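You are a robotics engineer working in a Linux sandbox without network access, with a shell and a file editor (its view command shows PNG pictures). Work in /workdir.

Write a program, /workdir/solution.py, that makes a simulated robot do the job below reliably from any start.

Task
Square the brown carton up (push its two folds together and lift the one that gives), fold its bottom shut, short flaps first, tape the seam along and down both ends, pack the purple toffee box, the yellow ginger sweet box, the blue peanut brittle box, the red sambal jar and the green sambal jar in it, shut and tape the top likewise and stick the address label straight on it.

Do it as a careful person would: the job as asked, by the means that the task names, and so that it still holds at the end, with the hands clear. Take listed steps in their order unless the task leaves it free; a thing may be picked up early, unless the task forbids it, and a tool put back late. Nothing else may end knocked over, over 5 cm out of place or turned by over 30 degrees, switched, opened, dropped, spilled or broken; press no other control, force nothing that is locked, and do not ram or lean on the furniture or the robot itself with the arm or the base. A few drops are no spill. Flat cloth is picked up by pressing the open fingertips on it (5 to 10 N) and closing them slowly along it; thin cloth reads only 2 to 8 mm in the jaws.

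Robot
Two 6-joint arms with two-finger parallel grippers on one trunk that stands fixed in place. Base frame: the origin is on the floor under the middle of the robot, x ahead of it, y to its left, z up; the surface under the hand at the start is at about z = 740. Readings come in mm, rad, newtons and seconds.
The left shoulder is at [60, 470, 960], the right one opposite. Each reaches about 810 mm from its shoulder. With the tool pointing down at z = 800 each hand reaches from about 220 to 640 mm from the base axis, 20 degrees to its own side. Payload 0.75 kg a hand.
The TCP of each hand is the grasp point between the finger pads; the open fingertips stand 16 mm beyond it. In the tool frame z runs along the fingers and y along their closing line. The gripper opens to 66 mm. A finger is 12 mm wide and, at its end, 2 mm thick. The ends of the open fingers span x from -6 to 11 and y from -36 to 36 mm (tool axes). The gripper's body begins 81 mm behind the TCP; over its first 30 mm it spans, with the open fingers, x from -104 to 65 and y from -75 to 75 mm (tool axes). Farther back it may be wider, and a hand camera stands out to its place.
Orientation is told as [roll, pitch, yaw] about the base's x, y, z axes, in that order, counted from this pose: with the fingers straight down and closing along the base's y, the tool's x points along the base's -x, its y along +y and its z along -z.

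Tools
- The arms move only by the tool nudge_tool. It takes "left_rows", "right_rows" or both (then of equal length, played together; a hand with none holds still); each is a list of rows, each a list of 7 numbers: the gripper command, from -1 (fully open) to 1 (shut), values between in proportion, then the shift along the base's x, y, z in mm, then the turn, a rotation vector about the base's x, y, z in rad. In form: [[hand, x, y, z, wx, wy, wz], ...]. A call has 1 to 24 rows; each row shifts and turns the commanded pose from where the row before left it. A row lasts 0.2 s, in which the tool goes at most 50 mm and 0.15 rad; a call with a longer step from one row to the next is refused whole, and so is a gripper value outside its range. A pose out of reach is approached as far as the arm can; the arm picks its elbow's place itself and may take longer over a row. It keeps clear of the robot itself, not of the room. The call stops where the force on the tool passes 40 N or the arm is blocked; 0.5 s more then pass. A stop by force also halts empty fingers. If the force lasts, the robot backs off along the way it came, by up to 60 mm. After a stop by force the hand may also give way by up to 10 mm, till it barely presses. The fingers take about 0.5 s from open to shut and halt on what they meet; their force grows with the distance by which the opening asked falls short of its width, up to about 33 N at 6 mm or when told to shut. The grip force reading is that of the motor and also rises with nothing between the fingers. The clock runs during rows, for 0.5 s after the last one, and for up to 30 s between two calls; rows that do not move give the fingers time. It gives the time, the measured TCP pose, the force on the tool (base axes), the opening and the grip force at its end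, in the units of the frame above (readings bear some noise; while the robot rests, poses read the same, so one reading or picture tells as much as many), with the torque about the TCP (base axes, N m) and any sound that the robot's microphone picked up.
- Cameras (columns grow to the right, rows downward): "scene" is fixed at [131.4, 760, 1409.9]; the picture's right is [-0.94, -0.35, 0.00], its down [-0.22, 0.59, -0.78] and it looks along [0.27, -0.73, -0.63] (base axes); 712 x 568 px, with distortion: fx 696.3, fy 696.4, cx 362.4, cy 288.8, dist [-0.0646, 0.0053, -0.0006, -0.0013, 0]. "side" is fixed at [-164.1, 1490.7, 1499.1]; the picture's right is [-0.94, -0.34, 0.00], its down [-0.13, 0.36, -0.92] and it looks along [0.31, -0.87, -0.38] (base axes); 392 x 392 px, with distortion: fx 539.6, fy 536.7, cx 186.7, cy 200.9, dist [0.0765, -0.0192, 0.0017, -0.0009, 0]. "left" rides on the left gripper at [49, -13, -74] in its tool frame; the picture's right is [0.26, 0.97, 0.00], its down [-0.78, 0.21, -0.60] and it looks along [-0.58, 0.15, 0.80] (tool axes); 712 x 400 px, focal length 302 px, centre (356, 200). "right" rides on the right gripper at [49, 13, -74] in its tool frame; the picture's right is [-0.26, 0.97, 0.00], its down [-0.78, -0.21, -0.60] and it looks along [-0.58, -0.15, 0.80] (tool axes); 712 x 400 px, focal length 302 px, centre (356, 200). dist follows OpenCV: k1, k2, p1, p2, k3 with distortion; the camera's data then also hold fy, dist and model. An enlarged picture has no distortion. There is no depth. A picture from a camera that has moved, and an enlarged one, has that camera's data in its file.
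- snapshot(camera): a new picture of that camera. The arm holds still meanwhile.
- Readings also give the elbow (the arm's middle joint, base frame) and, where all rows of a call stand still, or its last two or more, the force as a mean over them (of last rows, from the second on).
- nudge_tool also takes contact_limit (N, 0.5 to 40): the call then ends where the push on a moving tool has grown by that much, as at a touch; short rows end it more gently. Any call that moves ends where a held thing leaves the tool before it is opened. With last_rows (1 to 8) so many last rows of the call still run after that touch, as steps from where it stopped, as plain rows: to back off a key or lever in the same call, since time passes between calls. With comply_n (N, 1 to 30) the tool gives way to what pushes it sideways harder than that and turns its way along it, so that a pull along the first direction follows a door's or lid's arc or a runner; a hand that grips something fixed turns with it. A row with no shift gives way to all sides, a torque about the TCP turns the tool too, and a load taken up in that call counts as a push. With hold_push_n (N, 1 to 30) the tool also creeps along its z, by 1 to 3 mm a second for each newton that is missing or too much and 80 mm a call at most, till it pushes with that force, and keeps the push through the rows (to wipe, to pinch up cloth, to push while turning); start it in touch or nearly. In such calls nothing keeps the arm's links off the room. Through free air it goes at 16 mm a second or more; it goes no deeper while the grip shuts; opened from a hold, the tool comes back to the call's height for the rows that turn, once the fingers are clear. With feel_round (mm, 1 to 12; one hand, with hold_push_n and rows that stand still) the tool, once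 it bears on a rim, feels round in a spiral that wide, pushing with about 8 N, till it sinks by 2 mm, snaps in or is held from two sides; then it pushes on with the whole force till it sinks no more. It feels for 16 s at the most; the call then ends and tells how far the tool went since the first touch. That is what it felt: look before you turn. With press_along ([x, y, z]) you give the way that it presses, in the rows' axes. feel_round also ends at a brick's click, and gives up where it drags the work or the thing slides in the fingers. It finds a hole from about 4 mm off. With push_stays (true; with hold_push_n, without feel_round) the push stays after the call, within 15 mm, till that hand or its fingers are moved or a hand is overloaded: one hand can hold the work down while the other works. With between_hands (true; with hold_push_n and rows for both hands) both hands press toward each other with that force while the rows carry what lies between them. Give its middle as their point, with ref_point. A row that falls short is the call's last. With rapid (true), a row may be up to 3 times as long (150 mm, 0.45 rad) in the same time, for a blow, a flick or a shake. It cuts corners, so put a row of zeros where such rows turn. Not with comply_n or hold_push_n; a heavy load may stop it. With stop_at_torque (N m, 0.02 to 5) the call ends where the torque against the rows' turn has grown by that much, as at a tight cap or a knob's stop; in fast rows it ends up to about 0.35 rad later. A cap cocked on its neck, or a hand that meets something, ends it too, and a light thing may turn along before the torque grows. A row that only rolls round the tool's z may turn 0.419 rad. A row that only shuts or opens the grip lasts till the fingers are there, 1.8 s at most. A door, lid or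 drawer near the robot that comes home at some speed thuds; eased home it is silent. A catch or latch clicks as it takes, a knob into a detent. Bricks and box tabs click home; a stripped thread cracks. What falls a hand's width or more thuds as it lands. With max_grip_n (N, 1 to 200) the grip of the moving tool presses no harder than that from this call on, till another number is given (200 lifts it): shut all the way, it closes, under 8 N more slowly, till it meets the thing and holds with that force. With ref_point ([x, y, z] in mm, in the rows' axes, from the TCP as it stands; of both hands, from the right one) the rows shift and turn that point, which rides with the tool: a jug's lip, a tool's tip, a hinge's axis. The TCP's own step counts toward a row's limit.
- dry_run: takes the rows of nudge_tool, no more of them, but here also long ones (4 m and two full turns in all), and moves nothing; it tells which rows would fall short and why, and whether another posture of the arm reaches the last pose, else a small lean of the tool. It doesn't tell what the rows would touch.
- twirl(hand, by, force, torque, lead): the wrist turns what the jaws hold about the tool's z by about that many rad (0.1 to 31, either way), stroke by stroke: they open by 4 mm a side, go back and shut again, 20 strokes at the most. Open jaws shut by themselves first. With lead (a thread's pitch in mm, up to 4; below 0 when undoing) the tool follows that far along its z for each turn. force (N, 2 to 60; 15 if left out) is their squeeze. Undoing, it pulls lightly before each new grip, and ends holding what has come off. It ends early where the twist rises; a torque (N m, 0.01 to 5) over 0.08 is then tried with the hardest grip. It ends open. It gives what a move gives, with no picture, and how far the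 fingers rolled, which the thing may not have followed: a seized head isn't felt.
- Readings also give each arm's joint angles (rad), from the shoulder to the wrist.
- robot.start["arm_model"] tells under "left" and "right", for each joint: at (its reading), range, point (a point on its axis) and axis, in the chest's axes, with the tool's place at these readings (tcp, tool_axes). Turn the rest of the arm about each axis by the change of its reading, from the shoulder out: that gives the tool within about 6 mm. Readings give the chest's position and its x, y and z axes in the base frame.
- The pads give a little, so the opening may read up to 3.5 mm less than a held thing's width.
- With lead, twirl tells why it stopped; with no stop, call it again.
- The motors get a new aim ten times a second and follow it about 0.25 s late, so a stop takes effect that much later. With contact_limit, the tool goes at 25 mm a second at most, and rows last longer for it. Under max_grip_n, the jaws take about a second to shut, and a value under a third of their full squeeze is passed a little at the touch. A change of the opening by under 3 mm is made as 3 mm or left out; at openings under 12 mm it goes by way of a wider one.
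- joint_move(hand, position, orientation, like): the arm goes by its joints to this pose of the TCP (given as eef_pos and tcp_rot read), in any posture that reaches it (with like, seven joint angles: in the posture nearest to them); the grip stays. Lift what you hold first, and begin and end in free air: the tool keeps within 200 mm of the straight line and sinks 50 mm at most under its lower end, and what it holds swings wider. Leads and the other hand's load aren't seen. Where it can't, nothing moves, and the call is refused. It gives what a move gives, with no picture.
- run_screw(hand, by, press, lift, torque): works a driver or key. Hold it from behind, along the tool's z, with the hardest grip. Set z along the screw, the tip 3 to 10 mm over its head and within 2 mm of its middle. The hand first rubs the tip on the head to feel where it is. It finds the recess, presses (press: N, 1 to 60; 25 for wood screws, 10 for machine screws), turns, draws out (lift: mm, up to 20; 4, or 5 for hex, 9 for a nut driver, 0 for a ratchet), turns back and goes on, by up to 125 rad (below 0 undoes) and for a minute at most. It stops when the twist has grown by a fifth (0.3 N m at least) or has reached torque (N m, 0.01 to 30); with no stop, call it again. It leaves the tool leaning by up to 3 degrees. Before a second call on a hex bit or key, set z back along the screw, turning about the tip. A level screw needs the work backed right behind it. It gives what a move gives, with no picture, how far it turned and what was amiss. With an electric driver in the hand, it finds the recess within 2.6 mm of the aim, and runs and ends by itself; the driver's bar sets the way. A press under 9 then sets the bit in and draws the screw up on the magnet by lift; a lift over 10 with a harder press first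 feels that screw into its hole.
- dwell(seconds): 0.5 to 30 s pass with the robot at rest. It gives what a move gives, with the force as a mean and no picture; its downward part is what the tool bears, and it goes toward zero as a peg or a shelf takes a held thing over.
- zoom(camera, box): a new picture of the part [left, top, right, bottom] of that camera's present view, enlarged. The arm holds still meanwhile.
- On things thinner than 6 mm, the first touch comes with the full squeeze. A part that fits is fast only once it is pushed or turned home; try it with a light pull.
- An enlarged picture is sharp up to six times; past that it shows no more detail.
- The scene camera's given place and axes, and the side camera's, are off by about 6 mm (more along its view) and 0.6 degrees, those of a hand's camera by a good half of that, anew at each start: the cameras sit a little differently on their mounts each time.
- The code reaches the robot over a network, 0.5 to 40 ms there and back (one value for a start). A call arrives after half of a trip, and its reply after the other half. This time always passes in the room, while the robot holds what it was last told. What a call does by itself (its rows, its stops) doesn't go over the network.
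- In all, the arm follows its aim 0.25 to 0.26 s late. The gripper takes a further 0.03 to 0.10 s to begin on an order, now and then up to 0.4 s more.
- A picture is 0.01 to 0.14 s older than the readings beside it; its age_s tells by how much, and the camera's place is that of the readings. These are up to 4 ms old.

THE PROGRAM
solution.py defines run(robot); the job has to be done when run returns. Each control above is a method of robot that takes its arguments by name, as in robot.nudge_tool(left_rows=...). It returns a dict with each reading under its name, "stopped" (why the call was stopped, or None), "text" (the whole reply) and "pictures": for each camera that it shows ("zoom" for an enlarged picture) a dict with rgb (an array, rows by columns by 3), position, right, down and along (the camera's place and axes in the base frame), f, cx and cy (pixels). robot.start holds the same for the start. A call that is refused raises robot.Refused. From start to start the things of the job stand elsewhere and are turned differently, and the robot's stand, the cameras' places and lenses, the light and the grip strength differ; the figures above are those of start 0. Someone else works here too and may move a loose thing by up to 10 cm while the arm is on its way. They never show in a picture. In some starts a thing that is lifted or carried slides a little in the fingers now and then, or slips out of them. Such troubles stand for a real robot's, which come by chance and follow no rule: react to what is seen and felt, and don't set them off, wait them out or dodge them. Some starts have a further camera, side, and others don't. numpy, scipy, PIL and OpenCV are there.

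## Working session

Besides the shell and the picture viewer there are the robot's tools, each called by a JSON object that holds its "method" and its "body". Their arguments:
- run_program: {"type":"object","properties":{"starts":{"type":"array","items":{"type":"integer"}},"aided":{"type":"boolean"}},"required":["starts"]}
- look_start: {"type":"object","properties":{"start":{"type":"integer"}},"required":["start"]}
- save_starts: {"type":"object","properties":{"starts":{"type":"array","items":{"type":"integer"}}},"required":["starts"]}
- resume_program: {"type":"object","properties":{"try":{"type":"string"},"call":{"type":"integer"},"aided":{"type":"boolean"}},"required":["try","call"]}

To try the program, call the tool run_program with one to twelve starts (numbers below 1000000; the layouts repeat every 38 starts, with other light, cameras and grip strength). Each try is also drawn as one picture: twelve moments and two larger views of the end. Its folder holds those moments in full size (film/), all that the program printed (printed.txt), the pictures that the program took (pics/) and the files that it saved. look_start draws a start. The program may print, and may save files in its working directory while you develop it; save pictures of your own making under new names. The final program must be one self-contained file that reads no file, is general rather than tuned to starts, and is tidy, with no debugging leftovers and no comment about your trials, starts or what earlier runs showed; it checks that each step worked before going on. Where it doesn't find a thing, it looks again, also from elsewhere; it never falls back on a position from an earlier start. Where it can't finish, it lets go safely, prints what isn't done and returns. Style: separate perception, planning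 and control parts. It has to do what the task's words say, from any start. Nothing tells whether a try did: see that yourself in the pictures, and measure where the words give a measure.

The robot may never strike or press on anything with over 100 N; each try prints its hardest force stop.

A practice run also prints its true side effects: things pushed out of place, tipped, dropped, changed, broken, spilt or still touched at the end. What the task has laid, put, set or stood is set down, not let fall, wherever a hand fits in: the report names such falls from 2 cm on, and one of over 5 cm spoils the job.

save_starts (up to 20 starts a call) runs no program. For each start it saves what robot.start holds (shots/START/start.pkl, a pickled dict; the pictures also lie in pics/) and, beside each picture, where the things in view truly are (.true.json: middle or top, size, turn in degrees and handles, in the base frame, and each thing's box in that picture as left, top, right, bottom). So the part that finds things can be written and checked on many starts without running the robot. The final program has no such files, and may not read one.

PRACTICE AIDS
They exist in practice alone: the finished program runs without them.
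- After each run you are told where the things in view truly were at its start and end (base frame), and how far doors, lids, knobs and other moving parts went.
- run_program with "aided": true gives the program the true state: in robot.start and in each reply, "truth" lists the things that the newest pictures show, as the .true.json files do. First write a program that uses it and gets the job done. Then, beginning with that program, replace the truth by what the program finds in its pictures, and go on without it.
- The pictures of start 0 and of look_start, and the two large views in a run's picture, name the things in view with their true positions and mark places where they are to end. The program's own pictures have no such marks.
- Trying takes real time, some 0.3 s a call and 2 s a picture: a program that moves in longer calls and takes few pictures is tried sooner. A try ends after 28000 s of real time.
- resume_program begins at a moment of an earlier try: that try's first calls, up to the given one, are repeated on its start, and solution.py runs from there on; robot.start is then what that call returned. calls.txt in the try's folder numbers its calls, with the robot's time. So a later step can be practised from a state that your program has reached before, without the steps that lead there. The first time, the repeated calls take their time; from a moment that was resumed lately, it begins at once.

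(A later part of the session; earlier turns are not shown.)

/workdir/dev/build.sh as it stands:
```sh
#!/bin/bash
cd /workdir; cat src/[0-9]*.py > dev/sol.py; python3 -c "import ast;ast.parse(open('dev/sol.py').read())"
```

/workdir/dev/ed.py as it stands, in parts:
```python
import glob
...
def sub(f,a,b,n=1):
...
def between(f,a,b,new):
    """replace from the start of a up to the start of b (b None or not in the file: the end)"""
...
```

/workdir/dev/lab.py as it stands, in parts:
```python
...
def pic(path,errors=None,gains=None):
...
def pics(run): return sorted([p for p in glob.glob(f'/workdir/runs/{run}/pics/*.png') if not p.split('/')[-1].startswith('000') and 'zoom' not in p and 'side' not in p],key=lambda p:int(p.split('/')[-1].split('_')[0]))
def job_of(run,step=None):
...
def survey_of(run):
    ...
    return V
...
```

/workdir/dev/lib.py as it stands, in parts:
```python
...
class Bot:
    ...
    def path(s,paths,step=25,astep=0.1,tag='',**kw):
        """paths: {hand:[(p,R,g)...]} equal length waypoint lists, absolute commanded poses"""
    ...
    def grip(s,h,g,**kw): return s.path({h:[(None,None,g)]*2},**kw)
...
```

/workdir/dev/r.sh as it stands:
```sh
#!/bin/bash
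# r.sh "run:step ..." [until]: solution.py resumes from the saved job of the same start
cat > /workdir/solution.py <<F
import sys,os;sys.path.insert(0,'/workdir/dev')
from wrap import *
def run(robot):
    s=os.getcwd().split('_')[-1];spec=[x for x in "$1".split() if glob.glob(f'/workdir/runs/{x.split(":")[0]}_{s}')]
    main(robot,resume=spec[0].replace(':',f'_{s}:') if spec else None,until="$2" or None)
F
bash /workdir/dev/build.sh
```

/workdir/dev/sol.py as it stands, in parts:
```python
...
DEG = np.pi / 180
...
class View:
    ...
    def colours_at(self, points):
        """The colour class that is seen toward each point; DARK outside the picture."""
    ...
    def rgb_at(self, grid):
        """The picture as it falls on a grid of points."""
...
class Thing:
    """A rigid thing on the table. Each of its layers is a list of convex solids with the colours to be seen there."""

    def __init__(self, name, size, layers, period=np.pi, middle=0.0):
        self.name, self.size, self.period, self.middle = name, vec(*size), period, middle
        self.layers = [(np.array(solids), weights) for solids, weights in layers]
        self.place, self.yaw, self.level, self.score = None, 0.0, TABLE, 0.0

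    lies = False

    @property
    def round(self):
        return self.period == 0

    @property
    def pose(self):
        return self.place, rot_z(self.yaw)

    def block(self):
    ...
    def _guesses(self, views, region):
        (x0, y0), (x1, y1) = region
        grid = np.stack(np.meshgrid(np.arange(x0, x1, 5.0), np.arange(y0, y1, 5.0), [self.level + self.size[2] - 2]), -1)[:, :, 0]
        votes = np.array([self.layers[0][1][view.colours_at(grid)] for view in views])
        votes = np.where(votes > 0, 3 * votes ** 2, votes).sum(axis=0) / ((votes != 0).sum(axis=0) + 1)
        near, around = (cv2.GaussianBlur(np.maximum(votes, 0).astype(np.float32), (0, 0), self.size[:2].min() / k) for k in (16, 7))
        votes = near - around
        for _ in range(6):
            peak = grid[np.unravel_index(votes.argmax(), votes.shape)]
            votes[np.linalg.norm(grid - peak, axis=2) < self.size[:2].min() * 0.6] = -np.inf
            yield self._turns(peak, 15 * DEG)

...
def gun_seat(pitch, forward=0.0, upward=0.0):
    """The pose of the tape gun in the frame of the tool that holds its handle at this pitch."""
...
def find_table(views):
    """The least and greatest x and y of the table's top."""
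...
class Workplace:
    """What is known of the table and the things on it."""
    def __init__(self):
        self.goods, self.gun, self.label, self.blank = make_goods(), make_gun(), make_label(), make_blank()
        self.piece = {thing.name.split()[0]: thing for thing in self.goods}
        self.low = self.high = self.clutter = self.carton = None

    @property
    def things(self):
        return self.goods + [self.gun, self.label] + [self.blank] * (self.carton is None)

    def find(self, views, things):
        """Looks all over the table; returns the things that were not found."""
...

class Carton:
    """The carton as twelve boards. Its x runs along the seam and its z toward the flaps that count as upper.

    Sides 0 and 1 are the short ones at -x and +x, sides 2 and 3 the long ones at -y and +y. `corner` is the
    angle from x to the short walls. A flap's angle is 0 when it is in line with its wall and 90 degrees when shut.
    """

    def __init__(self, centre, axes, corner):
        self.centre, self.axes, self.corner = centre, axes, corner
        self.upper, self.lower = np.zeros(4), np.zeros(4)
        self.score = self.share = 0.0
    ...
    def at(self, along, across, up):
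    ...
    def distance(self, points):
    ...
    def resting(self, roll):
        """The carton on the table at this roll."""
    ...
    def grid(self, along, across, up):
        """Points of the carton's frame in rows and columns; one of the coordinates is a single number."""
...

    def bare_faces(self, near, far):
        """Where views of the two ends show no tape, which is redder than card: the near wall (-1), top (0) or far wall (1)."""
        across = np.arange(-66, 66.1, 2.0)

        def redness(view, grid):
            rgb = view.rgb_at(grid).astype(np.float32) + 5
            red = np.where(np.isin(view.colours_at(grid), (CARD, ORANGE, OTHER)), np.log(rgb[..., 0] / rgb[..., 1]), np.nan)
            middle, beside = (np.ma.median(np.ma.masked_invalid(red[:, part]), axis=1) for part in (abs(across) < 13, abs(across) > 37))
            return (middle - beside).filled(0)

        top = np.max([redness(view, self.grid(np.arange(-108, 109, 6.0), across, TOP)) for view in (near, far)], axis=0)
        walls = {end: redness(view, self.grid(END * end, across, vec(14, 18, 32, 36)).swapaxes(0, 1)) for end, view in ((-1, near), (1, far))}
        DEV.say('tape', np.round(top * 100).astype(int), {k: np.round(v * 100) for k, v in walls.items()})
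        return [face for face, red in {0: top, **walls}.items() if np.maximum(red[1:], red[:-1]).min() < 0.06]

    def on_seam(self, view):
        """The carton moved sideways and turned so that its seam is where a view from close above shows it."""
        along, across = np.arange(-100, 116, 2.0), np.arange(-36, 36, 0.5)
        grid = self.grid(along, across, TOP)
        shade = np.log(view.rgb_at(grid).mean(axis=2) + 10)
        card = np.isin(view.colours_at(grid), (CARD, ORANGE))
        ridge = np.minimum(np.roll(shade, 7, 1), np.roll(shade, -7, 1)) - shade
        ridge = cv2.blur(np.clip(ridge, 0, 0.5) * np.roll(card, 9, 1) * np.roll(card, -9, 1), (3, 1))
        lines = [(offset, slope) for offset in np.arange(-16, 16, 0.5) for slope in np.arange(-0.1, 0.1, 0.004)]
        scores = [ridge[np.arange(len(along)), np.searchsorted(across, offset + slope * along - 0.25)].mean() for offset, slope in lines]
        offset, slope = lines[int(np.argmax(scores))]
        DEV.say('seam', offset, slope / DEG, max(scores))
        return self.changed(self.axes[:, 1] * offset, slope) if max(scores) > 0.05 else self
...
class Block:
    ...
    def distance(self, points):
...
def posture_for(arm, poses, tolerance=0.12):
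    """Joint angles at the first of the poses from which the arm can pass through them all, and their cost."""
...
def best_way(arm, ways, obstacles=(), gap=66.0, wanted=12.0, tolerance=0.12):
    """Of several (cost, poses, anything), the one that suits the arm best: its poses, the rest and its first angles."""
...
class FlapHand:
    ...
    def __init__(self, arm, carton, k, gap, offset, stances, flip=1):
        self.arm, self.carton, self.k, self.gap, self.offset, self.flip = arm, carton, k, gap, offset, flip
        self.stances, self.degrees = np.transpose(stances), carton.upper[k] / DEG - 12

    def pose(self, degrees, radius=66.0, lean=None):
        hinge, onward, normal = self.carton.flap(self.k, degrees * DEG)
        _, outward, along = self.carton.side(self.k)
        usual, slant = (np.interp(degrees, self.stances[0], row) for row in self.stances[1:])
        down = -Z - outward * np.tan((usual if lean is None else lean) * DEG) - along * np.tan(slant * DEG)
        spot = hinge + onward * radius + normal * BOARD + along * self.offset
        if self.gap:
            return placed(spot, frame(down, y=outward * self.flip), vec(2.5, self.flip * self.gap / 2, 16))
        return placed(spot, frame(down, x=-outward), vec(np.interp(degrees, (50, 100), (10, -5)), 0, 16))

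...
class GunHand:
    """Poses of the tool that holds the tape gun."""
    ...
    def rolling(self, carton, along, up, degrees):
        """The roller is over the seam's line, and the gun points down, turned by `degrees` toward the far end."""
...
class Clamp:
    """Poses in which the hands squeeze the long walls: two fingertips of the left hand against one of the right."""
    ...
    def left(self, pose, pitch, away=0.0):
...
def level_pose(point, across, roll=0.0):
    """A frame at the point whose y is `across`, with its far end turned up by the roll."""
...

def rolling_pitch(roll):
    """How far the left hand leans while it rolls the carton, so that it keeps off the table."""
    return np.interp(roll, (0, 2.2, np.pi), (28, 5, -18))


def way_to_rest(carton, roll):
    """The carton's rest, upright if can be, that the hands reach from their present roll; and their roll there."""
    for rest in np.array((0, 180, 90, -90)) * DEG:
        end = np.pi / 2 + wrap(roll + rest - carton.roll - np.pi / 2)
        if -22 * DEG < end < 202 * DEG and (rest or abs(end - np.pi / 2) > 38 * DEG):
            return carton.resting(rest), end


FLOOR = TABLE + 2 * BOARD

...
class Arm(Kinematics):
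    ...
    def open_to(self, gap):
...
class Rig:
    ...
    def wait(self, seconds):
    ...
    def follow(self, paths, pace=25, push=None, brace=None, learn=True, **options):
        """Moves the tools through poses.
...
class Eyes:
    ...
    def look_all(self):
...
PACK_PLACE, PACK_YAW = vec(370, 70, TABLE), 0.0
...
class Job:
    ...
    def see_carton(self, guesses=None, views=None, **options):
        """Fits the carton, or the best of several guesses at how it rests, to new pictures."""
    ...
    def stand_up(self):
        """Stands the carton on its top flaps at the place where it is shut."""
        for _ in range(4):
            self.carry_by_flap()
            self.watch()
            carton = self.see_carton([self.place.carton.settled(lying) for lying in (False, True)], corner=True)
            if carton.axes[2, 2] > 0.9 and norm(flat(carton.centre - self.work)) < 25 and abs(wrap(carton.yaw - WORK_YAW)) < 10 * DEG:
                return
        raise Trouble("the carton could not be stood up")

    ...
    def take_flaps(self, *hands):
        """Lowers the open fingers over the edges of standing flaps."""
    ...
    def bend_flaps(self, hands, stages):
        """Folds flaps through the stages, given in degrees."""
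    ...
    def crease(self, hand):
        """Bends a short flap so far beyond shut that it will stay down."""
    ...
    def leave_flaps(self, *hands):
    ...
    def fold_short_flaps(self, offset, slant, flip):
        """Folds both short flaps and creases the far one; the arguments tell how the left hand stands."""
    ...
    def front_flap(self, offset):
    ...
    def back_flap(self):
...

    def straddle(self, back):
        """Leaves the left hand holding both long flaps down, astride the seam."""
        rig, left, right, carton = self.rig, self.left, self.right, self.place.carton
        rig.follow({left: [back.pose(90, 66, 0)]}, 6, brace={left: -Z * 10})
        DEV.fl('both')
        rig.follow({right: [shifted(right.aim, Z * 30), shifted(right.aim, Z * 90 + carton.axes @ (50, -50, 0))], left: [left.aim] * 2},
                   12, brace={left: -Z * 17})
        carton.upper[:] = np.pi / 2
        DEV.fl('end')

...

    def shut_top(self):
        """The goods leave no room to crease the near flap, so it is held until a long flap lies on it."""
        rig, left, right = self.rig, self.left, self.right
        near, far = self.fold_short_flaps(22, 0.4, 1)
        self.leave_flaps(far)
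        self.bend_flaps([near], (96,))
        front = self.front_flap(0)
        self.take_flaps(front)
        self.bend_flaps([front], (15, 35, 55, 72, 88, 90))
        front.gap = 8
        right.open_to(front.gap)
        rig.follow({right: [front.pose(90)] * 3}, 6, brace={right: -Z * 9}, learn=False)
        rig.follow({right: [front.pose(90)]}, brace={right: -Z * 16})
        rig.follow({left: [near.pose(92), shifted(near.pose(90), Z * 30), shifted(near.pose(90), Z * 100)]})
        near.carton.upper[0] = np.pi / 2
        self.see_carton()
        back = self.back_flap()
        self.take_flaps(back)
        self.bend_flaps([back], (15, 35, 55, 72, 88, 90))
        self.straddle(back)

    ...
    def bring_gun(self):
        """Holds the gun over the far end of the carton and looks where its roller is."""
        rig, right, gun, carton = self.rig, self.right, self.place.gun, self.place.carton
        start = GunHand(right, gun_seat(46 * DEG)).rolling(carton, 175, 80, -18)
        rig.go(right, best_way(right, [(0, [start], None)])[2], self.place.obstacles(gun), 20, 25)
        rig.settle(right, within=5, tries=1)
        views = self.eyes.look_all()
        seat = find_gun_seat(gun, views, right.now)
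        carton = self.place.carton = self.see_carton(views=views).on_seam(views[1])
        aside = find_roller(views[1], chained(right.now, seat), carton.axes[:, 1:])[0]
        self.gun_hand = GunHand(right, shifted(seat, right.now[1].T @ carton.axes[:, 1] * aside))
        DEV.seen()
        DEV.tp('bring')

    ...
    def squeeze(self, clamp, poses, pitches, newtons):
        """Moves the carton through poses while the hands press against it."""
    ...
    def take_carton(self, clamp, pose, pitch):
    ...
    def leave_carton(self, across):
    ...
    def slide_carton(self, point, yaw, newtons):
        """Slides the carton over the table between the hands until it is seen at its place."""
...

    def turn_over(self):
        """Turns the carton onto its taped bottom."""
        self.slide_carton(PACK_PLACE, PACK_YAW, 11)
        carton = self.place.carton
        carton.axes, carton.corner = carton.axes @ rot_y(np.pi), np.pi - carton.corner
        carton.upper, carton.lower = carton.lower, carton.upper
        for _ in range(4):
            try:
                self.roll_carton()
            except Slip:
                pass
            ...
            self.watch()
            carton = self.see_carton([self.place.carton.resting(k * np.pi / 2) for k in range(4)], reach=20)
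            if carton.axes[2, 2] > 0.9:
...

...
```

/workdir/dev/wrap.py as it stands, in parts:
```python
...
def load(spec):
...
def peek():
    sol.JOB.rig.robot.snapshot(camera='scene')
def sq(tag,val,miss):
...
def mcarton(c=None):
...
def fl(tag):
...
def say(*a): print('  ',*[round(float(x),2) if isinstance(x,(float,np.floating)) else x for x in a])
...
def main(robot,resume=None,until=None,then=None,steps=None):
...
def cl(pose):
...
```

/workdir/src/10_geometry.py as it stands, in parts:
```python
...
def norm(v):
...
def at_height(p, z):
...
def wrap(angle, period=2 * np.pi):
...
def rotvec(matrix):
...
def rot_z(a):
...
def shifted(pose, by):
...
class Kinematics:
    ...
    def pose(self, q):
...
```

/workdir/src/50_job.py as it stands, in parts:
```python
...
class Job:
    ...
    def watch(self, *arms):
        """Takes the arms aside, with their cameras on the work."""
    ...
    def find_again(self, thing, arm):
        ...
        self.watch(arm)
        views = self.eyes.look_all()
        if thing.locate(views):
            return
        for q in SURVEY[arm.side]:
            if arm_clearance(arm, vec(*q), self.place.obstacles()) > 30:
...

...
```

View /workdir/dev/v.png

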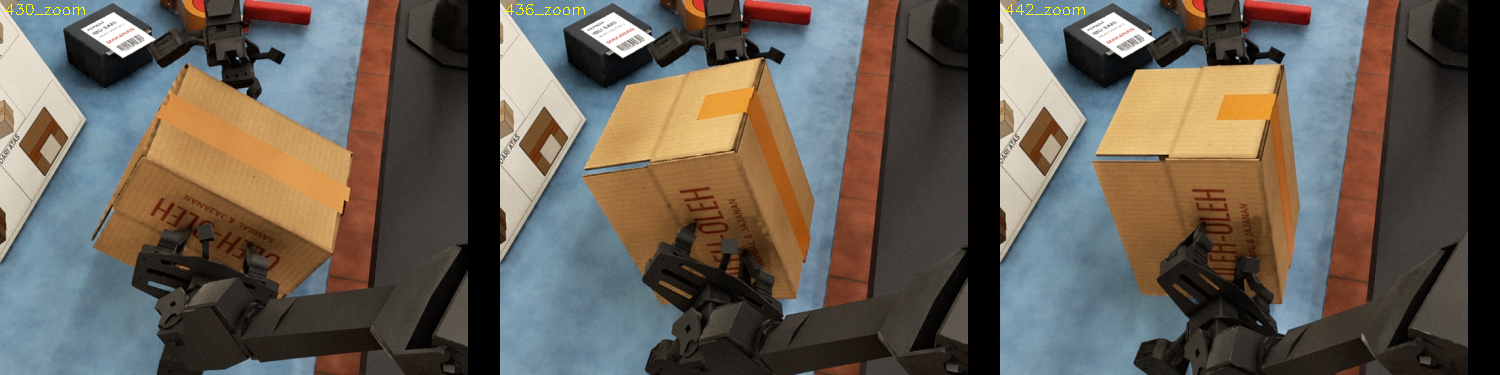

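```bash
cd /workdir; for f in $(grep -l "err \[" runs/*/log.txt); do echo "$(basename $(dirname $f)): $(grep '  err \[' $f | sed 's/.*rot \[ *[-0-9]* *\([-0-9]*\) .*/\1/' | head -22 | tr '\n' ' ')"; done
```

```text
083_start26: 0 5 8 -61 82 56 56 56 -6 -5 0 0 
084_start26: 0 0 0 74 63 63 63 60 17 -1 0 
085_start26: 0 0 -1 -1 -1 -1 
090_start26: 0 0 0 
093_start28: 0 0 0 0 -12 -7 -39 -39 -38 -39 -31 -7 0 0 0 0 
093_start3: 0 0 0 0 -11 18 23 23 24 24 23 2 0 0 0 0 
109_start41: 0 0 1 0 0 29 33 38 41 41 46 22 18 0 0 0 
109_start45: 0 0 0 0 0 30 34 40 44 44 48 34 26 0 0 0 0 0 0 0 0 0 
109_start49: 0 0 0 0 -2 28 31 33 34 34 35 7 5 
109_start74: 0 0 0 0 -15 -89 -86 -86 -85 -85 90 
111_start45: 0 0 0 0 0 33 34 35 34 33 33 34 
111_start47: 0 0 0 0 0 35 35 35 34 34 34 34 0 -1 34 35 35 34 34 34 33 0 
111_start49: 0 1 2 0 -2 32 32 32 32 31 30 31 
111_start51: 0 0 0 0 -20 -16 -16 -15 -16 -2 -3 -10 0 0 0 
112_start49: 0 1 1 0 -19 -16 -19 -41 -34 -34 -34 
```

```bash
cd /workdir; cat > solution.py <<'E'
import sys,os;sys.path.insert(0,'/workdir/dev')
from wrap import *
def exp(j):
    j.slide_carton(PACK_PLACE, PACK_YAW, 11)
    for N,pitch,gap in ((17,5,66),(10,5,66),(26,28,66),(10,28,66),(17,28,66)):
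        print('VAR',N,pitch)
        carton = j.place.carton
        clamp=Clamp(0,0);grip, across, high = carton.at(0,0,-14), carton.axes[:, 1], PACK_PLACE + Z * 192
        def move(points, rolls):
            j.squeeze(clamp, [level_pose(p, across, r*DEG) for p, r in zip(points, rolls)], [pitch]*len(rolls), N)
        j.take_carton(clamp, level_pose(grip, across, 0), pitch)
        move([at_height(grip, high[2])], [0])
        j.rig.wait(3);cl(level_pose(high,across,0))
        move([high]*3,[15,30,45])
        move([high]*3,[30,15,0])
        move([at_height(high,grip[2]+20),at_height(high,grip[2]-2)],[0,0])
        j.leave_carton(across);j.watch();j.see_carton()
def run(robot):
    main(robot,resume='111_start49:tape',steps=[],then=exp)
E
```

```text
(no output)
```

{"method": "resume_program", "body": {"try": "111_start49", "call": 357, "aided": true}}

```text
start 49: the program ran to its end; ended at 645 s after 115 calls; force stops 0; side effects: none; picture: runs/113_start49/film.png
truly, at the start (base frame, mm): brown carton middle [439.0, -112.0, 742.0], turned -110.0 degrees; purple toffee box middle [433.0, 137.0, 756.0], turned -166.0 degrees; brown carton inside top [397.0, -97.0, 828.0], turned -110.0 degrees; yellow ginger sweet box middle [469.0, 228.0, 755.0], turned 12.0 degrees; blue peanut brittle box middle [418.0, 384.0, 757.0], turned -144.0 degrees; red sambal jar middle [593.0, 96.0, 770.0], turned 87.0 degrees; green sambal jar middle [339.0, 273.0, 770.0], turned -178.0 degrees; address label middle [660.0, -364.0, 815.0], turned -123.0 degrees; brown carton front bottom flap middle [351.0, -80.0, 742.0], turned to 0.0 degrees (shut 90.0, open 0.0); brown carton left bottom flap middle [367.0, -48.0, 749.0], turned to 0.0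 degrees (shut 90.0, open 0.0); brown carton back bottom flap middle [292.0, -239.0, 752.0], turned to 0.0 degrees (shut 90.0, open 0.0); brown carton left wall middle [451.0, -80.0, 749.0], turned to 2.0 degrees (shut 90.0, open 0.0); brown carton right bottom flap middle [283.0, -273.0, 745.0], turned to -0.0 degrees (shut 90.0, open 0.0); brown carton back wall middle [379.0, -272.0, 752.0], turned to 178.0 degrees (shut 90.0, open 0.0); brown carton right wall middle [367.0, -305.0, 745.0], turned to 2.0 degrees (shut 90.0, open 0.0); brown carton left top flap middle [535.0, -111.0, 749.0], turned to 0.0 degrees (shut 90.0, open 0.0)
truly, at the end (base frame, mm): brown carton middle [372.0, -15.0, 864.0], turned 87.0 degrees; purple toffee box middle [542.0, 481.0, 756.0], turned 1.0 degrees; yellow ginger sweet box middle [527.0, 347.0, 755.0], turned 91.0 degrees; blue peanut brittle box middle [424.0, 404.0, 757.0], turned -179.0 degrees; red sambal jar middle [406.0, 482.0, 770.0], turned 108.0 degrees; green sambal jar middle [303.0, 404.0, 770.0], turned 161.0 degrees; address label middle [660.0, -364.0, 815.0], turned -123.0 degrees; brown carton back wall middle [381.0, 158.0, 863.0], turned to 92.1 degrees (shut 90.0, open 0.0); brown carton right wall middle [377.0, 76.0, 985.0], turned to 87.9 degrees (shut 90.0, open 0.0); brown carton back top flap middle [475.0, 153.0, 863.0], turned to 0.8 degrees (shut 90.0, open 0.0); brown carton right top flap middle [467.0, 71.0, 985.0], turned to 0.0 degrees (shut 90.0, open 0.0); brown carton right bottom flap middle [330.0, 78.0, 942.0], turned to 89.9 degrees (shut 90.0, open 0.0); brown carton back bottom flap middle [328.0, 118.0, 865.0], turned to 90.2 degrees (shut 90.0, open 0.0); red tape gun middle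 [489.0, -544.0, 769.0], turned 2.0 degrees; brown carton front bottom flap middle [324.0, 31.0, 862.0], turned to 90.1 degrees (shut 90.0, open 0.0)
truly, parts that move: brown carton front bottom flap turns from 90 (shut) to 0 (open) degrees: 0 at the start, 0 to 90.3 on the way, 90.1 at the end; brown carton left bottom flap turns from 90 (shut) to 0 (open) degrees: 0 at the start, 0 to 90.7 on the way, 89.9 at the end; brown carton back bottom flap turns from 90 (shut) to 0 (open) degrees: 0 at the start, 0 to 90.3 on the way, 90.2 at the end; brown carton left wall turns from 90 (shut) to 0 (open) degrees: 2 at the start, 2 to 88 on the way, 87.9 at the end; brown carton right bottom flap turns from 90 (shut) to 0 (open) degrees: -0 at the start, -0 to 92.2 on the way, 89.9 at the end; brown carton back wall turns from 90 (shut) to 0 (open) degrees: 178 at the start, 92 to 178 on the way, 92.1 at the end; brown carton right wall turns from 90 (shut) to 0 (open) degrees: 2 at the start, 2 to 88 on the way, 87.9 at the end; brown carton left top flap turns from 90 (shut) to 0 (open) degrees: 0 at the start, 0 to 0.9 on the way, 0.9 at the end
```

```bash
cd /workdir; sed -n '/^VAR/,$p' runs/113_start49/log.txt | grep -v "M\[" | cut -c1-140
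```

```text
VAR 17 5
  err [-1  4 14] rot [0 0 0] L [ 35  85 -14] [-33  85 -14] R [ -3 -92 -15] F [-1  9  2] [ -2 -11   0]
  err [-2  4 14] rot [1 0 0] L [ 35  85 -16] [-33  85 -15] R [ -2 -92 -15] F [ 2 14 -1] [  0 -16  -4]
  err [-4  1 15] rot [1 0 0] L [ 34  85 -16] [-34  85 -16] R [ -3 -92 -16] F [ 2 16 -2] [  0 -17  -3]
  err [-12   4   9] rot [2 0 0] L [ 35  85 -15] [-33  85 -14] R [  0 -92 -10] F [ 0 15 -1] [ -2 -16  -1]
  err [-2  4 16] rot [ 1 -1  0] L [ 36  84 -14] [-32  85 -14] R [ -2 -93 -15] F [-1 14  1] [ -3 -15  -2]
  err [-2  6 18] rot [-1  0  0] L [ 36  85 -14] [-32  85 -14] R [ -2 -92 -15] F [-2 14  3] [  1 -12   1]
VAR 10 5
  err [-1  4 14] rot [0 0 1] L [ 36  85 -17] [-32  86 -16] R [  1 -92 -13] F [-1  9  1] [ -2 -10   1]
  err [-1  3 14] rot [2 0 0] L [ 35  84 -17] [-33  85 -16] R [  0 -93 -14] F [ 2  9 -2] [ 0 -9 -3]
  err [-3  5 15] rot [ 2 -1  0] L [ 34  84 -17] [-34  84 -17] R [  0 -93 -14] F [ 3  8 -1] [ 0 -9 -2]
  err [-12   5   7] rot [3 0 0] L [ 35  84 -17] [-32  84 -16] R [  4 -93  -8] F [ 2  7 -1] [-1 -8 -2]
  err [-1  4 16] rot [ 1 -1  0] L [ 34  85 -17] [-34  85 -17] R [  1 -93 -14] F [-1  9  0] [-1 -9 -2]
  err [ 0  6 16] rot [0 0 1] L [ 36  85 -17] [-32  85 -17] R [  1 -92 -15] F [-2 11  3] [  0 -10   3]
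VAR 26 28
  err [-1  1 14] rot [0 0 1] L [ 36  87 -15] [-32  88 -14] R [ -2 -92 -13] F [-1 10  0] [  0 -10   1]
  err [-4 -1 14] rot [5 0 1] L [ 41  86 -15] [-27  86 -15] R [ -1 -92 -12] F [-1 23  1] [  1 -23  -5]
  err [-2 -1 17] rot [5 0 1] L [ 41  86 -17] [-27  87 -17] R [ -2 -91 -13] F [ 0 25  0] [ -1 -24  -5]
  err [-7  1 13] rot [ 4 44  3] L [35 86 13] [-13  87 -35] R [ -2 -91 -13] F [ 1 22  2] [  3 -20  -3]
  err [ 2 -3 14] rot [ 3 -1  1] L [ 30  87 -17] [-38  87 -15] R [ -2 -91 -13] F [-2 24  2] [  2 -22  -4]
  err [ 5  1 18] rot [1 0 1] L [ 32  86 -17] [-36  87 -16] R [ -2 -92 -13] F [ 0 24  2] [  0 -23   1]
VAR 10 28
  err [ 0  1 14] rot [0 0 1] L [ 34  87 -15] [-34  88 -15] R [ -2 -92 -14] F [-1 11  0] [ -1 -10  -1]
  err [-7  1  7] rot [  0 -22   0] L [ 36  86 -19] [-27  87   7] R [  0 -93 -11] F [-1  9 -2] [ 0 -8 -3]
  err [ -4  -1 -16] rot [ 0 72  1] L [-5 86 47] [-26  87 -18] R [-12 -93   8] F [ 0  9 -2] [ 0 -9 -2]
  err [ -9   2 -15] rot [  2 -62   0] L [ 30  86 -44] [-1 87 16] R [ 12 -93  -8] F [2 6 0] [ 3 -5 -1]
  err [ -8   1 -18] rot [-1 72  0] L [-6 87 45] [-27  88 -20] R [-12 -92   9] F [-2  9  1] [ 3 -7 -1]
  err [7 2 4] rot [  0 -89   2] L [ -1  87 -27] [-2 87 41] R [ -3 -93  12] F [0 6 2] [ 0 -6  2]
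FAIL Trouble('the carton was not seen where it should be') @ exp:17 > see_carton:2057
== fail 471
T[372, -15, 864] 87/92 w88~,88 B 90~ 90 90 90 T 1~ 0 0~ 1
```

```bash
cd /workdir; tail -14 runs/111_start74/log.txt | cut -c1-170; echo; sed -n '/^== pack/,/^== bring_back/p' runs/111_start51/log.txt | cut -c1-150; grep "work " runs/111_start51/log.txt; tail -7 runs/111_start51/log.txt | cut -c1-170; echo; tail -5 runs/111_start73/log.txt | cut -c1-250
```

```text
  135 L[-55  -8   4]m[0 0 0]F[-2  2  3] R[34  4 50]m[6 3 2]F[-1 -3  1] T[315, -141, 876] -38/90 w90,90 B 140 98 -1 -1 T 0 0~ 0~ 0~
  148 L[-65 -10  -6]m[-1  1 -1]F[-2  2  2] R[33  5 51]m[6 2 1]F[-1 -3  1] T[314, -141, 876] -38/90 w90,90 B 151 98 -1 -1 T 0 0~ 0~ 0~
  148 L[-65  -9  -7]m[-1  0 -1]F[ 2 -1  2] R[33  5 51]m[6 2 1]F[-1 -2  1] T[314, -140, 876] -38/90 w90,90 B 152 98 -1 -1 T 0 0~ 0~ 0~
   M[365 -60 876] yaw-39 cor90 up[86 86  0  0] lo[0 0 0 0] sh0.99 | T[306, -132, 876] -39/90 w89,89 B 93 89 -1 -1 T 0 0~ 0~ 0~
  take L[-60  85 117]m[ 0 -2 -2]F[0 0 2] R[-34 -84 116]m[-1 -1 -1]F[0 1 1] T[306, -132, 876] -39/90 w89,89 B 93 89 -1 -1 T 0~ 0~ 1 0~
  15 L[-64  47 112]m[4 5 5]F[-5  8  2] R[-29 -55 116]m[-5  1  1]F[  1 -11  -1] T[310, -136, 878] -35/91 w88,88 B 93 89 18 16 T 0~ 0~ 1 0~
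  35 L[-61  35 108]m[-1 -4  1]F[-2  7  4] R[-31 -34 106]m[-2  2  3]F[ 3 -6  3] T[310, -137, 876] -37/90 w88,88 B 93 89 40 29 T 0~ 0~ 1 0~
  55 L[-60  16  95]m[-2 -1  1]F[0 5 5] R[-32 -16  94]m[-1  0  2]F[ 2 -3  4] T[310, -137, 876] -37/90 w88,88 B 93 89 61 56 T 0 0~ 1~ 0~
  72 L[-60  15  85]m[ -3 -10  -5]F[-7  7 14] R[-32 -12  79]m[0 6 1]F[ 2 -7  5] T[311, -135, 876] -37/90 w88,88 B 93 89 74 68 T 0 0~ 1~ 0~
  88 L[-57  18  76]m[ -6 -16 -13]F[-13  13  25] R[-29  -8  62]m[-2  5  1]F[  5 -13   9] T[319, -131, 876] -36/90 w88,88 B 93 90 90 78 T 0~ 0~ -3 0~
  [281] stopped in row 3 (left hand): the force on the tool passed its limit at 42 N (the readings are from after the stop); the commanded pose is now the measured one 
FAIL Touch('an arm could not go on: stopped in row 3 (left hand): the force on the tool passed its limit at 42 N (the readings are from after the stop); the commande @ sh
== fail 283
T[320, -131, 876] -36/90 w88,88 B 93 90 90 77 T 0~ 0~ -3 0~

== pack call 518 sim 718 real 1103 T[382, -14, 792] 179/90 w88,88 B 90~ 90~ 90~ 90 T 0 0 1 0
   M[376  71 794] yaw2 cor90 up[0 0 0 0] lo[90 90 90 90] sh0.98 | T[382, -14, 792] 179/90 w88,88~ B 90~ 90~ 90~ 90 T 0 0 1~ 0
  err [ 6 -1 -2] rot [ 0  0 -1] L [-16  94  18] [-84  92  17] R [-48 -89  17] F [-2 12  1] [ -1 -12   3]
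  err [ 2  1 -2] rot [0 0 1] L [-7 90 21] [-75  90  21] R [-47 -90  14] F [ 2 16  1] [ -2 -10  -2]
  LAG left 74
  err [ 3  1 -2] rot [0 0 2] L [-6 90 25] [-74  91  24] R [-47 -90  14] F [ 3 15  0] [-6 -8 -3]
   M[405 -90 794] yaw-36 cor90 up[0 0 0 0] lo[90 90 90 90] sh0.97 | T[356, -160, 792] 143/90 w88,88~ B 90 90~ 90 90~ T 0 0 1 0~
== bring_back call 541 sim 754 real 1149 T[356, -160, 792] 143/90 w88,88~ B 90 90~ 90 90~ T 0 0 1 0~
   work [405. -90. 740.] [ 180. -820.] [875. 520.]
  both L[-59   2  53]m[-1 -2  2]F[-1  1  6] R[ -2 -47  55]m[1 3 1]F[ 0  5 15] T[376, -144, 792] 150/90 w88~,88 B 90~ 90~ 90 90 T 90 90 90 90
  end L[-59   1  53]m[-1 -1  2]F[ 0  1 12] R[ 49 -97 140]m[1 3 6]F[ 1  0 -1] T[376, -144, 792] 150/90 w88~,88 B 90~ 90~ 90 90 T 90 90 90 90
== shut_top call 605 sim 822 real 1278 T[376, -144, 792] 150/90 w88~,88 B 90~ 90~ 90 90 T 90 90 90 90
   gun 22.0 [-0.3  0.1 -1.1]
FAIL Trouble('no way for the hand to get there') @ tape_top:2527 > tape:2520 > use_gun:2251 > lay_tape:2282 > bring_gun:2264 > best_way:1030
== fail 616
T[376, -144, 792] 150/90 w88~,88 B 90~ 90~ 90~ 90 T 90 90 90 90

== survey call 59 sim 75 real 105 T[376, 137, 742] -72/0 w2~,2 B 0~ -0 0~ 0~ T 0 -0 0~ 0
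  [71] stopped in row 4 (left hand): the force on the tool passed its limit at 59 N (the readings are from after the stop); the commanded pose is now the measured one 
FAIL Touch('an arm could not go on: stopped in row 4 (left hand): the force on the tool passed its limit at 59 N (the readings are from after the stop); the commande @ clear_room:1937 > set_aside:1923 > set_down:1877 > line:1543 > follow:1534 > play:
== fail 72
T[376, 137, 742] -72/0 w2,2~ B 0 -0~ 0 0~ T 0 -0~ 0 0
```

```bash
cd /workdir/dev; cat > t18.py <<'E'
from lab import *
sol.DEV=sys.modules['wrap']
j,n,T=job_of('111_start73','fail')
for g in j.place.goods: print(g.name,g.place,round(g.yaw/DEG),g.found,T[g.name]['centre'])
print(j.left.where,j.left.aim[0])
j,n,T=job_of('111_start51','fail');c=j.place.carton;print(mcarton(c));r=j.right
h=GunHand(r,gun_seat(46*DEG))
def miss(c,spot):
    p=h.rolling(c,*spot);q,cost=posture_for(r,[p],9);g=r.pose(q);return f'{norm(rotvec(g[1]@p[1].T))/DEG:.0f}/{norm(g[0]+g[1]@TIP-p[0]-p[1]@TIP):.0f}'
spots=[(175,80,-18),(150,2,-18),(136,2,-19),(136,44,-19),(136,69,-12),(103,65,-4),(-111,65,46),(-136,2,58),(-215,25,22),(-240,110,10)]
for x,y,yaw in ((405,-90,-38),(419,-69,-30),(419,-69,-38),(405,-90,-30),(405,-90,-46),(390,-110,-44),(430,-90,-38),(360,-25,-38),(375,-10,-30)):
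    k=Carton(vec(x,y,794),rot_z(yaw*DEG),np.pi/2);print(x,y,yaw,[miss(k,s) for s in spots])
E
python3 t18.py; sed -n '/^== bring_back/,/^== shut_top/p' ../runs/111_start51/log.txt | sed 's/ w8.*T / T /' | cut -c1-150
```

```text
purple toffee box [489.4 462.6 740. ] 24 (np.float64(15435.0), np.float64(0.8929656151863106)) [494.0, 465.0, 756.0]
yellow ginger sweet box [457.2 350.8 740. ] 49 (np.float64(15540.799984455109), np.float64(0.9592139045726563)) [463.0, 353.0, 755.0]
blue peanut brittle box [605.9 127.7 740. ] -88 (np.float64(6690.0), np.float64(0.8998103518690922)) [372.0, 424.0, 819.0]
red sambal jar [ 453.2 -215.   740. ] 0 (np.float64(26268.0), np.float64(0.9505337434412883)) [339.0, 417.0, 773.0]
green sambal jar [606.6 352.2 740. ] 0 (np.float64(13820.0), np.float64(0.9304204396270239)) [613.0, 355.0, 770.0]
[366.7 433.9 802.3] [365.4 420.6 811.7]
M[419 -66 794] yaw-30 cor90 up[90 90 90 90] lo[90 90 90 90] sh0.98
405 -90 -38 ['0/0', '0/0', '0/0', '0/0', '0/0', '0/0', '0/0', '0/0', '0/0', '0/0']
419 -69 -30 ['2/4', '0/0', '0/0', '0/0', '0/0', '0/0', '0/0', '0/0', '0/0', '0/0']
419 -69 -38 ['0/0', '0/0', '0/0', '0/0', '0/0', '0/0', '0/0', '0/0', '0/0', '0/0']
405 -90 -30 ['0/0', '0/0', '0/0', '0/0', '0/0', '0/0', '0/0', '0/0', '0/0', '0/0']
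405 -90 -46 ['0/0', '0/0', '0/0', '0/0', '0/0', '0/0', '0/0', '0/0', '0/0', '0/0']
390 -110 -44 ['0/0', '0/0', '0/0', '0/0', '0/0', '0/0', '0/0', '0/0', '0/0', '0/0']
430 -90 -38 ['0/0', '0/0', '0/0', '0/0', '0/0', '0/0', '0/0', '0/0', '0/0', '0/0']
360 -25 -38 ['0/0', '0/0', '0/0', '0/0', '0/0', '0/0', '0/0', '0/0', '0/0', '0/0']
375 -10 -30 ['0/0', '0/0', '0/0', '0/0', '0/0', '0/0', '0/0', '0/0', '0/0', '0/0']
== bring_back call 541 sim 754 real 1149 T[356, -160, 792] 143/90 T 0 0 1 0~
  take L[-122   23  115]m[0 0 0]F[0 0 0] R[124   8 112]m[-2  1  3]F[1 3 1] T[356, -160, 792] 143/90 T 0 0 1 0
  20 L[-86  28 112]m[ 0 -5  3]F[-8  2  0] R[ 88   7 110]m[-2  1  5]F[ 8  4 -2] T[354, -161, 792] 143/90 T 17 21 1 0
  45 L[-62  27  99]m[ 1 -5  4]F[-7  2  1] R[ 68   6 101]m[-7  2  1]F[7 4 0] T[353, -161, 792] 142/90 T 37 46 1 0
  70 L[-44  23  79]m[-1  0  1]F[-2  1  4] R[49  6 80]m[-4  1 -1]F[4 0 3] T[353, -161, 792] 142/90 T 66 68 1 0
  88 L[-38  23  61]m[-1  0 -1]F[1 0 4] R[41  8 60]m[-1 -1 -1]F[ 2 -1  4] T[353, -161, 792] 142/90 T 86 84 0 0
  115 L[-39  23  60]m[-1  0  0]F[ 1 -1  3] R[42  9 29]m[ 1 -1 -2]F[2 2 2] T[353, -161, 792] 142/90 T 114 85 0~ 0
  135 L[-38  22  60]m[-1  0  0]F[1 0 4] R[53 10  7]m[ 1 -1 -3]F[0 1 3] T[353, -161, 792] 142/90 T 133 85 0~ 0
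  148 L[-39  23  60]m[-1  0  0]F[1 0 4] R[66  9 -8]m[0 0 1]F[-2  0  4] T[353, -161, 792] 142/90 T 149 85 0~ 0
  148 L[-39  23  60]m[-1  0  0]F[1 0 3] R[66  9 -9]m[0 0 1]F[-3  2  3] T[353, -161, 792] 142/90 T 149 85 0~ 0
  96 L[-41  22  49]m[1 1 2]F[-2  2  3] R[ 34   7 146]m[ 8  0 -1]F[-1  1 -1] T[353, -161, 792] 142/90 T 90 94 0 0
  take L[-41  22  49]m[2 1 2]F[-1  1  3] R[  0 -83 115]m[ 0 -1 -1]F[-1  1  1] T[353, -161, 792] 142/90 T 90 94 0 0
  15 L[-42  22  47]m[2 1 3]F[-2  1  3] R[  2 -52 117]m[-2 -2  0]F[ 0 -8  2] T[360, -157, 792] 144/90 T 90 95 11 0
  35 L[-41  23  47]m[ 1 -1  3]F[-3  2  2] R[  3 -31 111]m[-2 -1 -2]F[ 2 -4  6] T[375, -142, 792] 149/90 T 90 95 12 0
  55 L[-41  23  47]m[ 1 -1  3]F[-2  2  3] R[  2 -17  96]m[ 0  2 -1]F[ 0 -5 10] T[375, -142, 792] 149/90 T 90 95 33 0
  72 L[-41  23  47]m[ 1 -1  3]F[-2  2  2] R[ 2 -6 88]m[ 1  0 -8]F[ 3 -5 23] T[375, -142, 792] 149/90 T 90 95 50 0
  88 L[-41  27  43]m[ 1 -4  7]F[-1  4  0] R[ 2 -1 69]m[ 1 -2 -5]F[ 0  0 16] T[376, -142, 792] 149/90 T 90 98 79 0
  90 L[-41  28  43]m[ 1 -5  8]F[-1  2  2] R[ 2 -1 60]m[ 2 -2  1]F[ 0  5 12] T[376, -142, 792] 149/90 T 90 98 90 0
   M[419 -66 794] yaw-30 cor90 up[90 86 90  0] lo[90 90 90 90] sh0.98 | T[376, -142, 792] 150/90 T 90 90 90 0
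  take L[-60  85 116]m[ 0 -2 -1]F[1 0 0] R[ -2 -45  55]m[1 1 1]F[ 2  8 14] T[376, -142, 792] 150/90 T 90 90 90 0
  15 L[-66  48 113]m[6 5 3]F[-6  9  0] R[ -2 -46  55]m[1 2 1]F[ 0  3 15] T[376, -143, 792] 150/90 T 90 90 90 15
  35 L[-64  29 107]m[3 2 2]F[-4  5  3] R[ -2 -46  55]m[1 2 1]F[ 0  4 16] T[376, -144, 792] 150/90 T 90 90 90 33
  55 L[-61  16  95]m[-1 -1  1]F[-2  4  5] R[ -2 -47  55]m[1 3 1]F[ 0  5 14] T[376, -144, 792] 150/90 T 90 90 90 51
  72 L[-62   7  79]m[-1 -2  1]F[0 0 7] R[ -2 -47  55]m[2 3 1]F[ 2  5 15] T[376, -144, 792] 150/90 T 90 90 90 69
  88 L[-62   3  61]m[-1 -1  2]F[-1  0  7] R[ -2 -47  55]m[1 3 1]F[ 1  5 15] T[376, -144, 792] 150/90 T 90 90 90 88
  90 L[-63   3  60]m[-1 -2  1]F[ 1 -2  5] R[ -2 -47  55]m[1 3 1]F[-1  5 16] T[376, -144, 792] 150/90 T 90 90 90 90
  both L[-59   2  53]m[-1 -2  2]F[-1  1  6] R[ -2 -47  55]m[1 3 1]F[ 0  5 15] T[376, -144, 792] 150/90 T 90 90 90 90
  end L[-59   1  53]m[-1 -1  2]F[ 0  1 12] R[ 49 -97 140]m[1 3 6]F[ 1  0 -1] T[376, -144, 792] 150/90 T 90 90 90 90
== shut_top call 605 sim 822 real 1278 T[376, -144, 792] 150/90 T 90 90 90 90
```

```bash
cd /workdir/dev; cat > /tmp/e.py <<'E'
from ed import *
between('32','def rolling_pitch','FLOOR =','''def rolling_pitch(roll):
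    """How far the left hand leans while it rolls the carton: hardly, so that its pads bear, until it has to keep off the table."""
    return np.interp(roll, (2.2, np.pi), (5, -18))


def way_to_rest(carton, roll):
    """The carton's rest, upright if can be, that the hands reach from their present roll; and their roll there."""
    for rest in np.array((0, 180, 90, -90)) * DEG:
        beyond = wrap(roll + rest - carton.roll - np.pi / 2)
        if abs(beyond) < 130 * DEG and (rest or abs(beyond) > 38 * DEG):
            return carton.resting(rest), np.pi / 2 + np.clip(beyond, -110 * DEG, 110 * DEG)


''')
between('24','    def bare_faces','    def on_seam','''    def bare_faces(self, near, far):
        """Where views of the two ends show no tape: on the near wall (-1), the top (0) or the far wall (1)."""
        top = np.max([redness(view, self.grid(np.arange(-108, 109, 6.0), ACROSS_TAPE, TOP)) for view in (near, far)], axis=0)
        walls = {end: redness(view, self.grid(END * end, ACROSS_TAPE, vec(14, 18, 32, 36)).swapaxes(0, 1))
                 for end, view in ((-1, near), (1, far))}
        DEV.say('tape', np.round(top * 100).astype(int), {k: np.round(v * 100) for k, v in walls.items()})
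        return [face for face, red in {0: top, **walls}.items() if np.maximum(red[1:], red[:-1]).min() < 0.06]

    def right_way_up(self, views):
        """Upright and upside down, the carton with a taped bottom has the same outline; the tape tells them apart."""
        if abs(self.axes[2, 2]) < 0.9:
            return self
        bottom = self.resting(np.pi).grid(np.arange(-108, 109, 6.0), ACROSS_TAPE, -TOP)
        DEV.say('twin', [round(np.median(redness(view, bottom)), 2) for view in views])
        return self.resting(np.pi * (np.median([np.median(redness(view, bottom)) for view in views]) > 0.06))

''')
sub('24','''

class Carton:''','''ACROSS_TAPE = np.arange(-66, 66.1, 2.0)


def redness(view, grid):
    """For each row of points across a seam, how much redder its middle is than its sides, as tape makes it."""
    rgb = view.rgb_at(grid).astype(np.float32) + 5
    red = np.ma.masked_array(np.log(rgb[..., 0] / rgb[..., 1]), ~np.isin(view.colours_at(grid), (CARD, ORANGE, OTHER)))
    middle, beside = (np.ma.median(red[:, part], axis=1) for part in (abs(ACROSS_TAPE) < 13, abs(ACROSS_TAPE) > 37))
    return (middle - beside).filled(0)


class Carton:''')
between('58','            carton = self.see_carton([self.place.carton.resting','            if carton.axes[2, 2] > 0.9','''            views = self.eyes.look_all()
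            carton = self.see_carton([self.place.carton.resting(k * np.pi / 2) for k in (0, 1, -1)], views, reach=20)
            carton = self.place.carton = carton.right_way_up(views)
''')
# shutting
sub('32','        self.stances, self.degrees = np.transpose(stances), carton.upper[k] / DEG - 12\n\n    def pose(self, degrees, radius=66.0, lean=None):\n',
 '        self.stances, self.degrees = np.transpose(stances), carton.upper[k] / DEG - 12\n        self.radii = (0, 90), (66, 66)\n\n    def pose(self, degrees, radius=None, lean=None):\n')
sub('32','onward * radius + normal','onward * (radius or np.interp(degrees, *self.radii)) + normal')
between('54','    def straddle','    def shut_top','''    def pin_down(self, front, newtons):
        """The hand on the shut front flap draws its inner finger out of the other flap's way."""
        front.gap = 8
        self.right.open_to(front.gap)
        self.rig.follow({self.right: [front.pose(90)] * 3}, 6, brace={self.right: -Z * 9}, learn=False)
        self.rig.follow({self.right: [front.pose(90)]}, brace={self.right: -Z * newtons})

    def straddle(self, back):
        """Leaves the left hand holding both long flaps down, astride the seam."""
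        rig, left, right, carton = self.rig, self.left, self.right, self.place.carton
        rig.follow({left: [back.pose(90, lean=0)]}, 6, brace={left: -Z * 10})
        DEV.fl('both')
        rig.follow({right: [shifted(right.aim, Z * 30), shifted(right.aim, Z * 90 + carton.axes @ (50, -50, 0))], left: [left.aim] * 2},
                   12, brace={left: -Z * 17})
        carton.upper[:] = np.pi / 2
        DEV.fl('end')

    def shut_bottom(self):
        """Both short flaps are creased to stay down. The long ones are pushed against each other while they are steep."""
        near, far = self.fold_short_flaps(-9, 1, -1)
        self.bend_flaps([far], (95,))
        self.crease(near)
        self.leave_flaps(near, far)
        self.see_carton()
        front, back = self.front_flap(-25), self.back_flap()
        self.take_flaps(back, front)
        self.bend_flaps([front, back], (15, 32, 47))
        self.bend_flaps([front], (68, 88, 90))
        self.pin_down(front, 11)
        self.bend_flaps([back], (68, 88, 90))
        self.straddle(back)

''')
between('54','    def shut_top','        rig.follow({left: [near.pose(92)','''    def shut_top(self):
        """The goods leave no room to crease the near flap, so it is held until a long flap lies on it.

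        The finger slides down that flap as it pushes, which keeps the carton from sliding away.
        """
        rig, left = self.rig, self.left
        near, far = self.fold_short_flaps(22, 0.4, 1)
        self.leave_flaps(far)
        self.bend_flaps([near], (96,))
        front = self.front_flap(0)
        front.radii = (-5, 35, 55, 90), (71, 58, 58, 66)
        self.take_flaps(front)
        self.bend_flaps([front], (15, 35, 55, 72, 88, 90))
        self.pin_down(front, 16)
''')
sub('56','best_way(right, [(0, [start], None)])[2]','best_way(right, [(0, [start], None)], tolerance=0.5)[2]')
# goods keep off the gun
sub('22','self.place, self.yaw, self.level, self.score = None, 0.0, TABLE, 0.0','self.place, self.yaw, self.level, self.score = None, 0.0, TABLE, 0.0\n        self.lookalike = None')
sub('22','        votes = near - around\n','''        votes = near - around
        if self.lookalike and self.lookalike.place is not None:
            votes[self.lookalike.block().distance(grid.reshape(-1, 3)).reshape(votes.shape) < 15] = -np.inf
''')
sub('22','        self.low = self.high = self.clutter = self.carton = None\n','''        self.low = self.high = self.clutter = self.carton = None
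        for thing in self.goods:
            thing.lookalike = self.gun
''')
sub('22','return self.goods + [self.gun, self.label] +','return [self.gun, self.label] + self.goods +')
sub('22','    lies = False\n\n','')
sub('22','''colours to be seen there."""

''','''colours to be seen there."""

    lies, lookalike = False, None

''')
sub('22','\n        self.lookalike = None','')
E
PYTHONPATH=. python3 /tmp/e.py; bash r.sh ""; cat > t19.py <<'E'
from lab import *
sol.DEV=sys.modules['wrap']
for run in ('111_start49','111_start45','111_start47','111_start51','109_start41','109_start49'):
    j,n,T=job_of(run,'turn_over');P=pics(run);c=j.place.carton
    calls=[l.split() for l in open(f'../runs/{run}/calls.txt')]
    P=[p for p in P if int(p.split('/')[-1].split('_')[0])]
    k=[i for i,p in enumerate(P) if p.endswith('right.png') and json.load(open(p[:-4]+'.json')).get('time',0)>=0]
    import os
    t=os.path.getmtime(f'../runs/{run}/st_turn_over.pkl')
    snaps=[x for x in calls if x[-1].startswith('snapshot') or 'snapshot' in x]
    m=sum(int(x[0])<=n for x in snaps)
    V=[pic(p,j.eyes.errors,j.eyes.gains) for p in P[m-3:m]];print(run,[v.name for v in V],T['brown carton']['centre'],mcarton(c.right_way_up(V)))
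V=survey_of('111_start73');w=Workplace();w.low,w.high=find_table(V);print(w.find(V,w.things),[(t.name[:4],t.place.round()) for t in w.things])
E
python3 t19.py
```

```text
   twin [np.float32(0.16), np.float32(0.1), np.float32(0.16)]
111_start49 ['436_scene.png', '437_left.png', '438_right.png'] [375.0, -14.0, 876.0] M[376  71 876] yaw178 cor90 up[0 0 0 0] lo[90 90 90 90] sh0.00
   twin [np.float32(0.0), np.float32(0.06), np.float32(0.12)]
111_start45 ['437_scene.png', '438_left.png', '439_right.png'] [366.0, -21.0, 876.0] M[371  71 876] yaw180 cor90 up[0 0 0 0] lo[90 90 90 90] sh0.00
   twin [np.float32(0.18), np.float32(0.11), np.float32(0.16)]
111_start47 ['489_scene.png', '490_left.png', '491_right.png'] [372.0, -17.0, 876.0] M[372  70 876] yaw178 cor90 up[0 0 0 0] lo[90 90 90 90] sh0.00
   twin [np.float32(0.01), np.float32(0.02), np.float32(-0.0)]
111_start51 ['441_scene.png', '442_left.png', '443_right.png'] [382.0, -14.0, 792.0] M[377  72 794] yaw2 cor90 up[0 0 0 0] lo[90 90 90 90] sh0.00
   twin [np.float32(0.01), np.float32(0.01), np.float32(-0.01)]
109_start41 ['403_scene.png', '404_left.png', '405_right.png'] [343.0, -13.0, 792.0] M[341  70 794] yaw1 cor90 up[0 0 0 0] lo[90 90 90 90] sh0.00
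   twin [np.float32(0.03), np.float32(0.0), np.float32(-0.0)]
109_start49 ['428_scene.png', '429_left.png', '430_right.png'] [359.0, -13.0, 792.0] M[352  73 794] yaw0 cor90 up[0 0 0 0] lo[90 90 90 90] sh0.00
[] [('tape', array([ 425., -240.,  740.])), ('addr', array([ 664., -203.,  740.])), ('purp', array([489., 463., 740.])), ('yell', array([457., 351., 740.])), ('blue', array([605., 128., 740.])), ('red ', array([336., 405., 740.])), ('gree', array([607., 352., 740.])), ('flat', array([396.,  53., 740.]))]
```

```bash
cd /workdir/dev; cat > /tmp/e.py <<'E'
from ed import *
sub('24','(np.median([np.median(redness(view, bottom)) for view in views]) > 0.06))','(max(np.median(redness(view, bottom)) for view in views) > 0.075))')
E
PYTHONPATH=. python3 /tmp/e.py; bash r.sh ""
```

```text
(no output)
```

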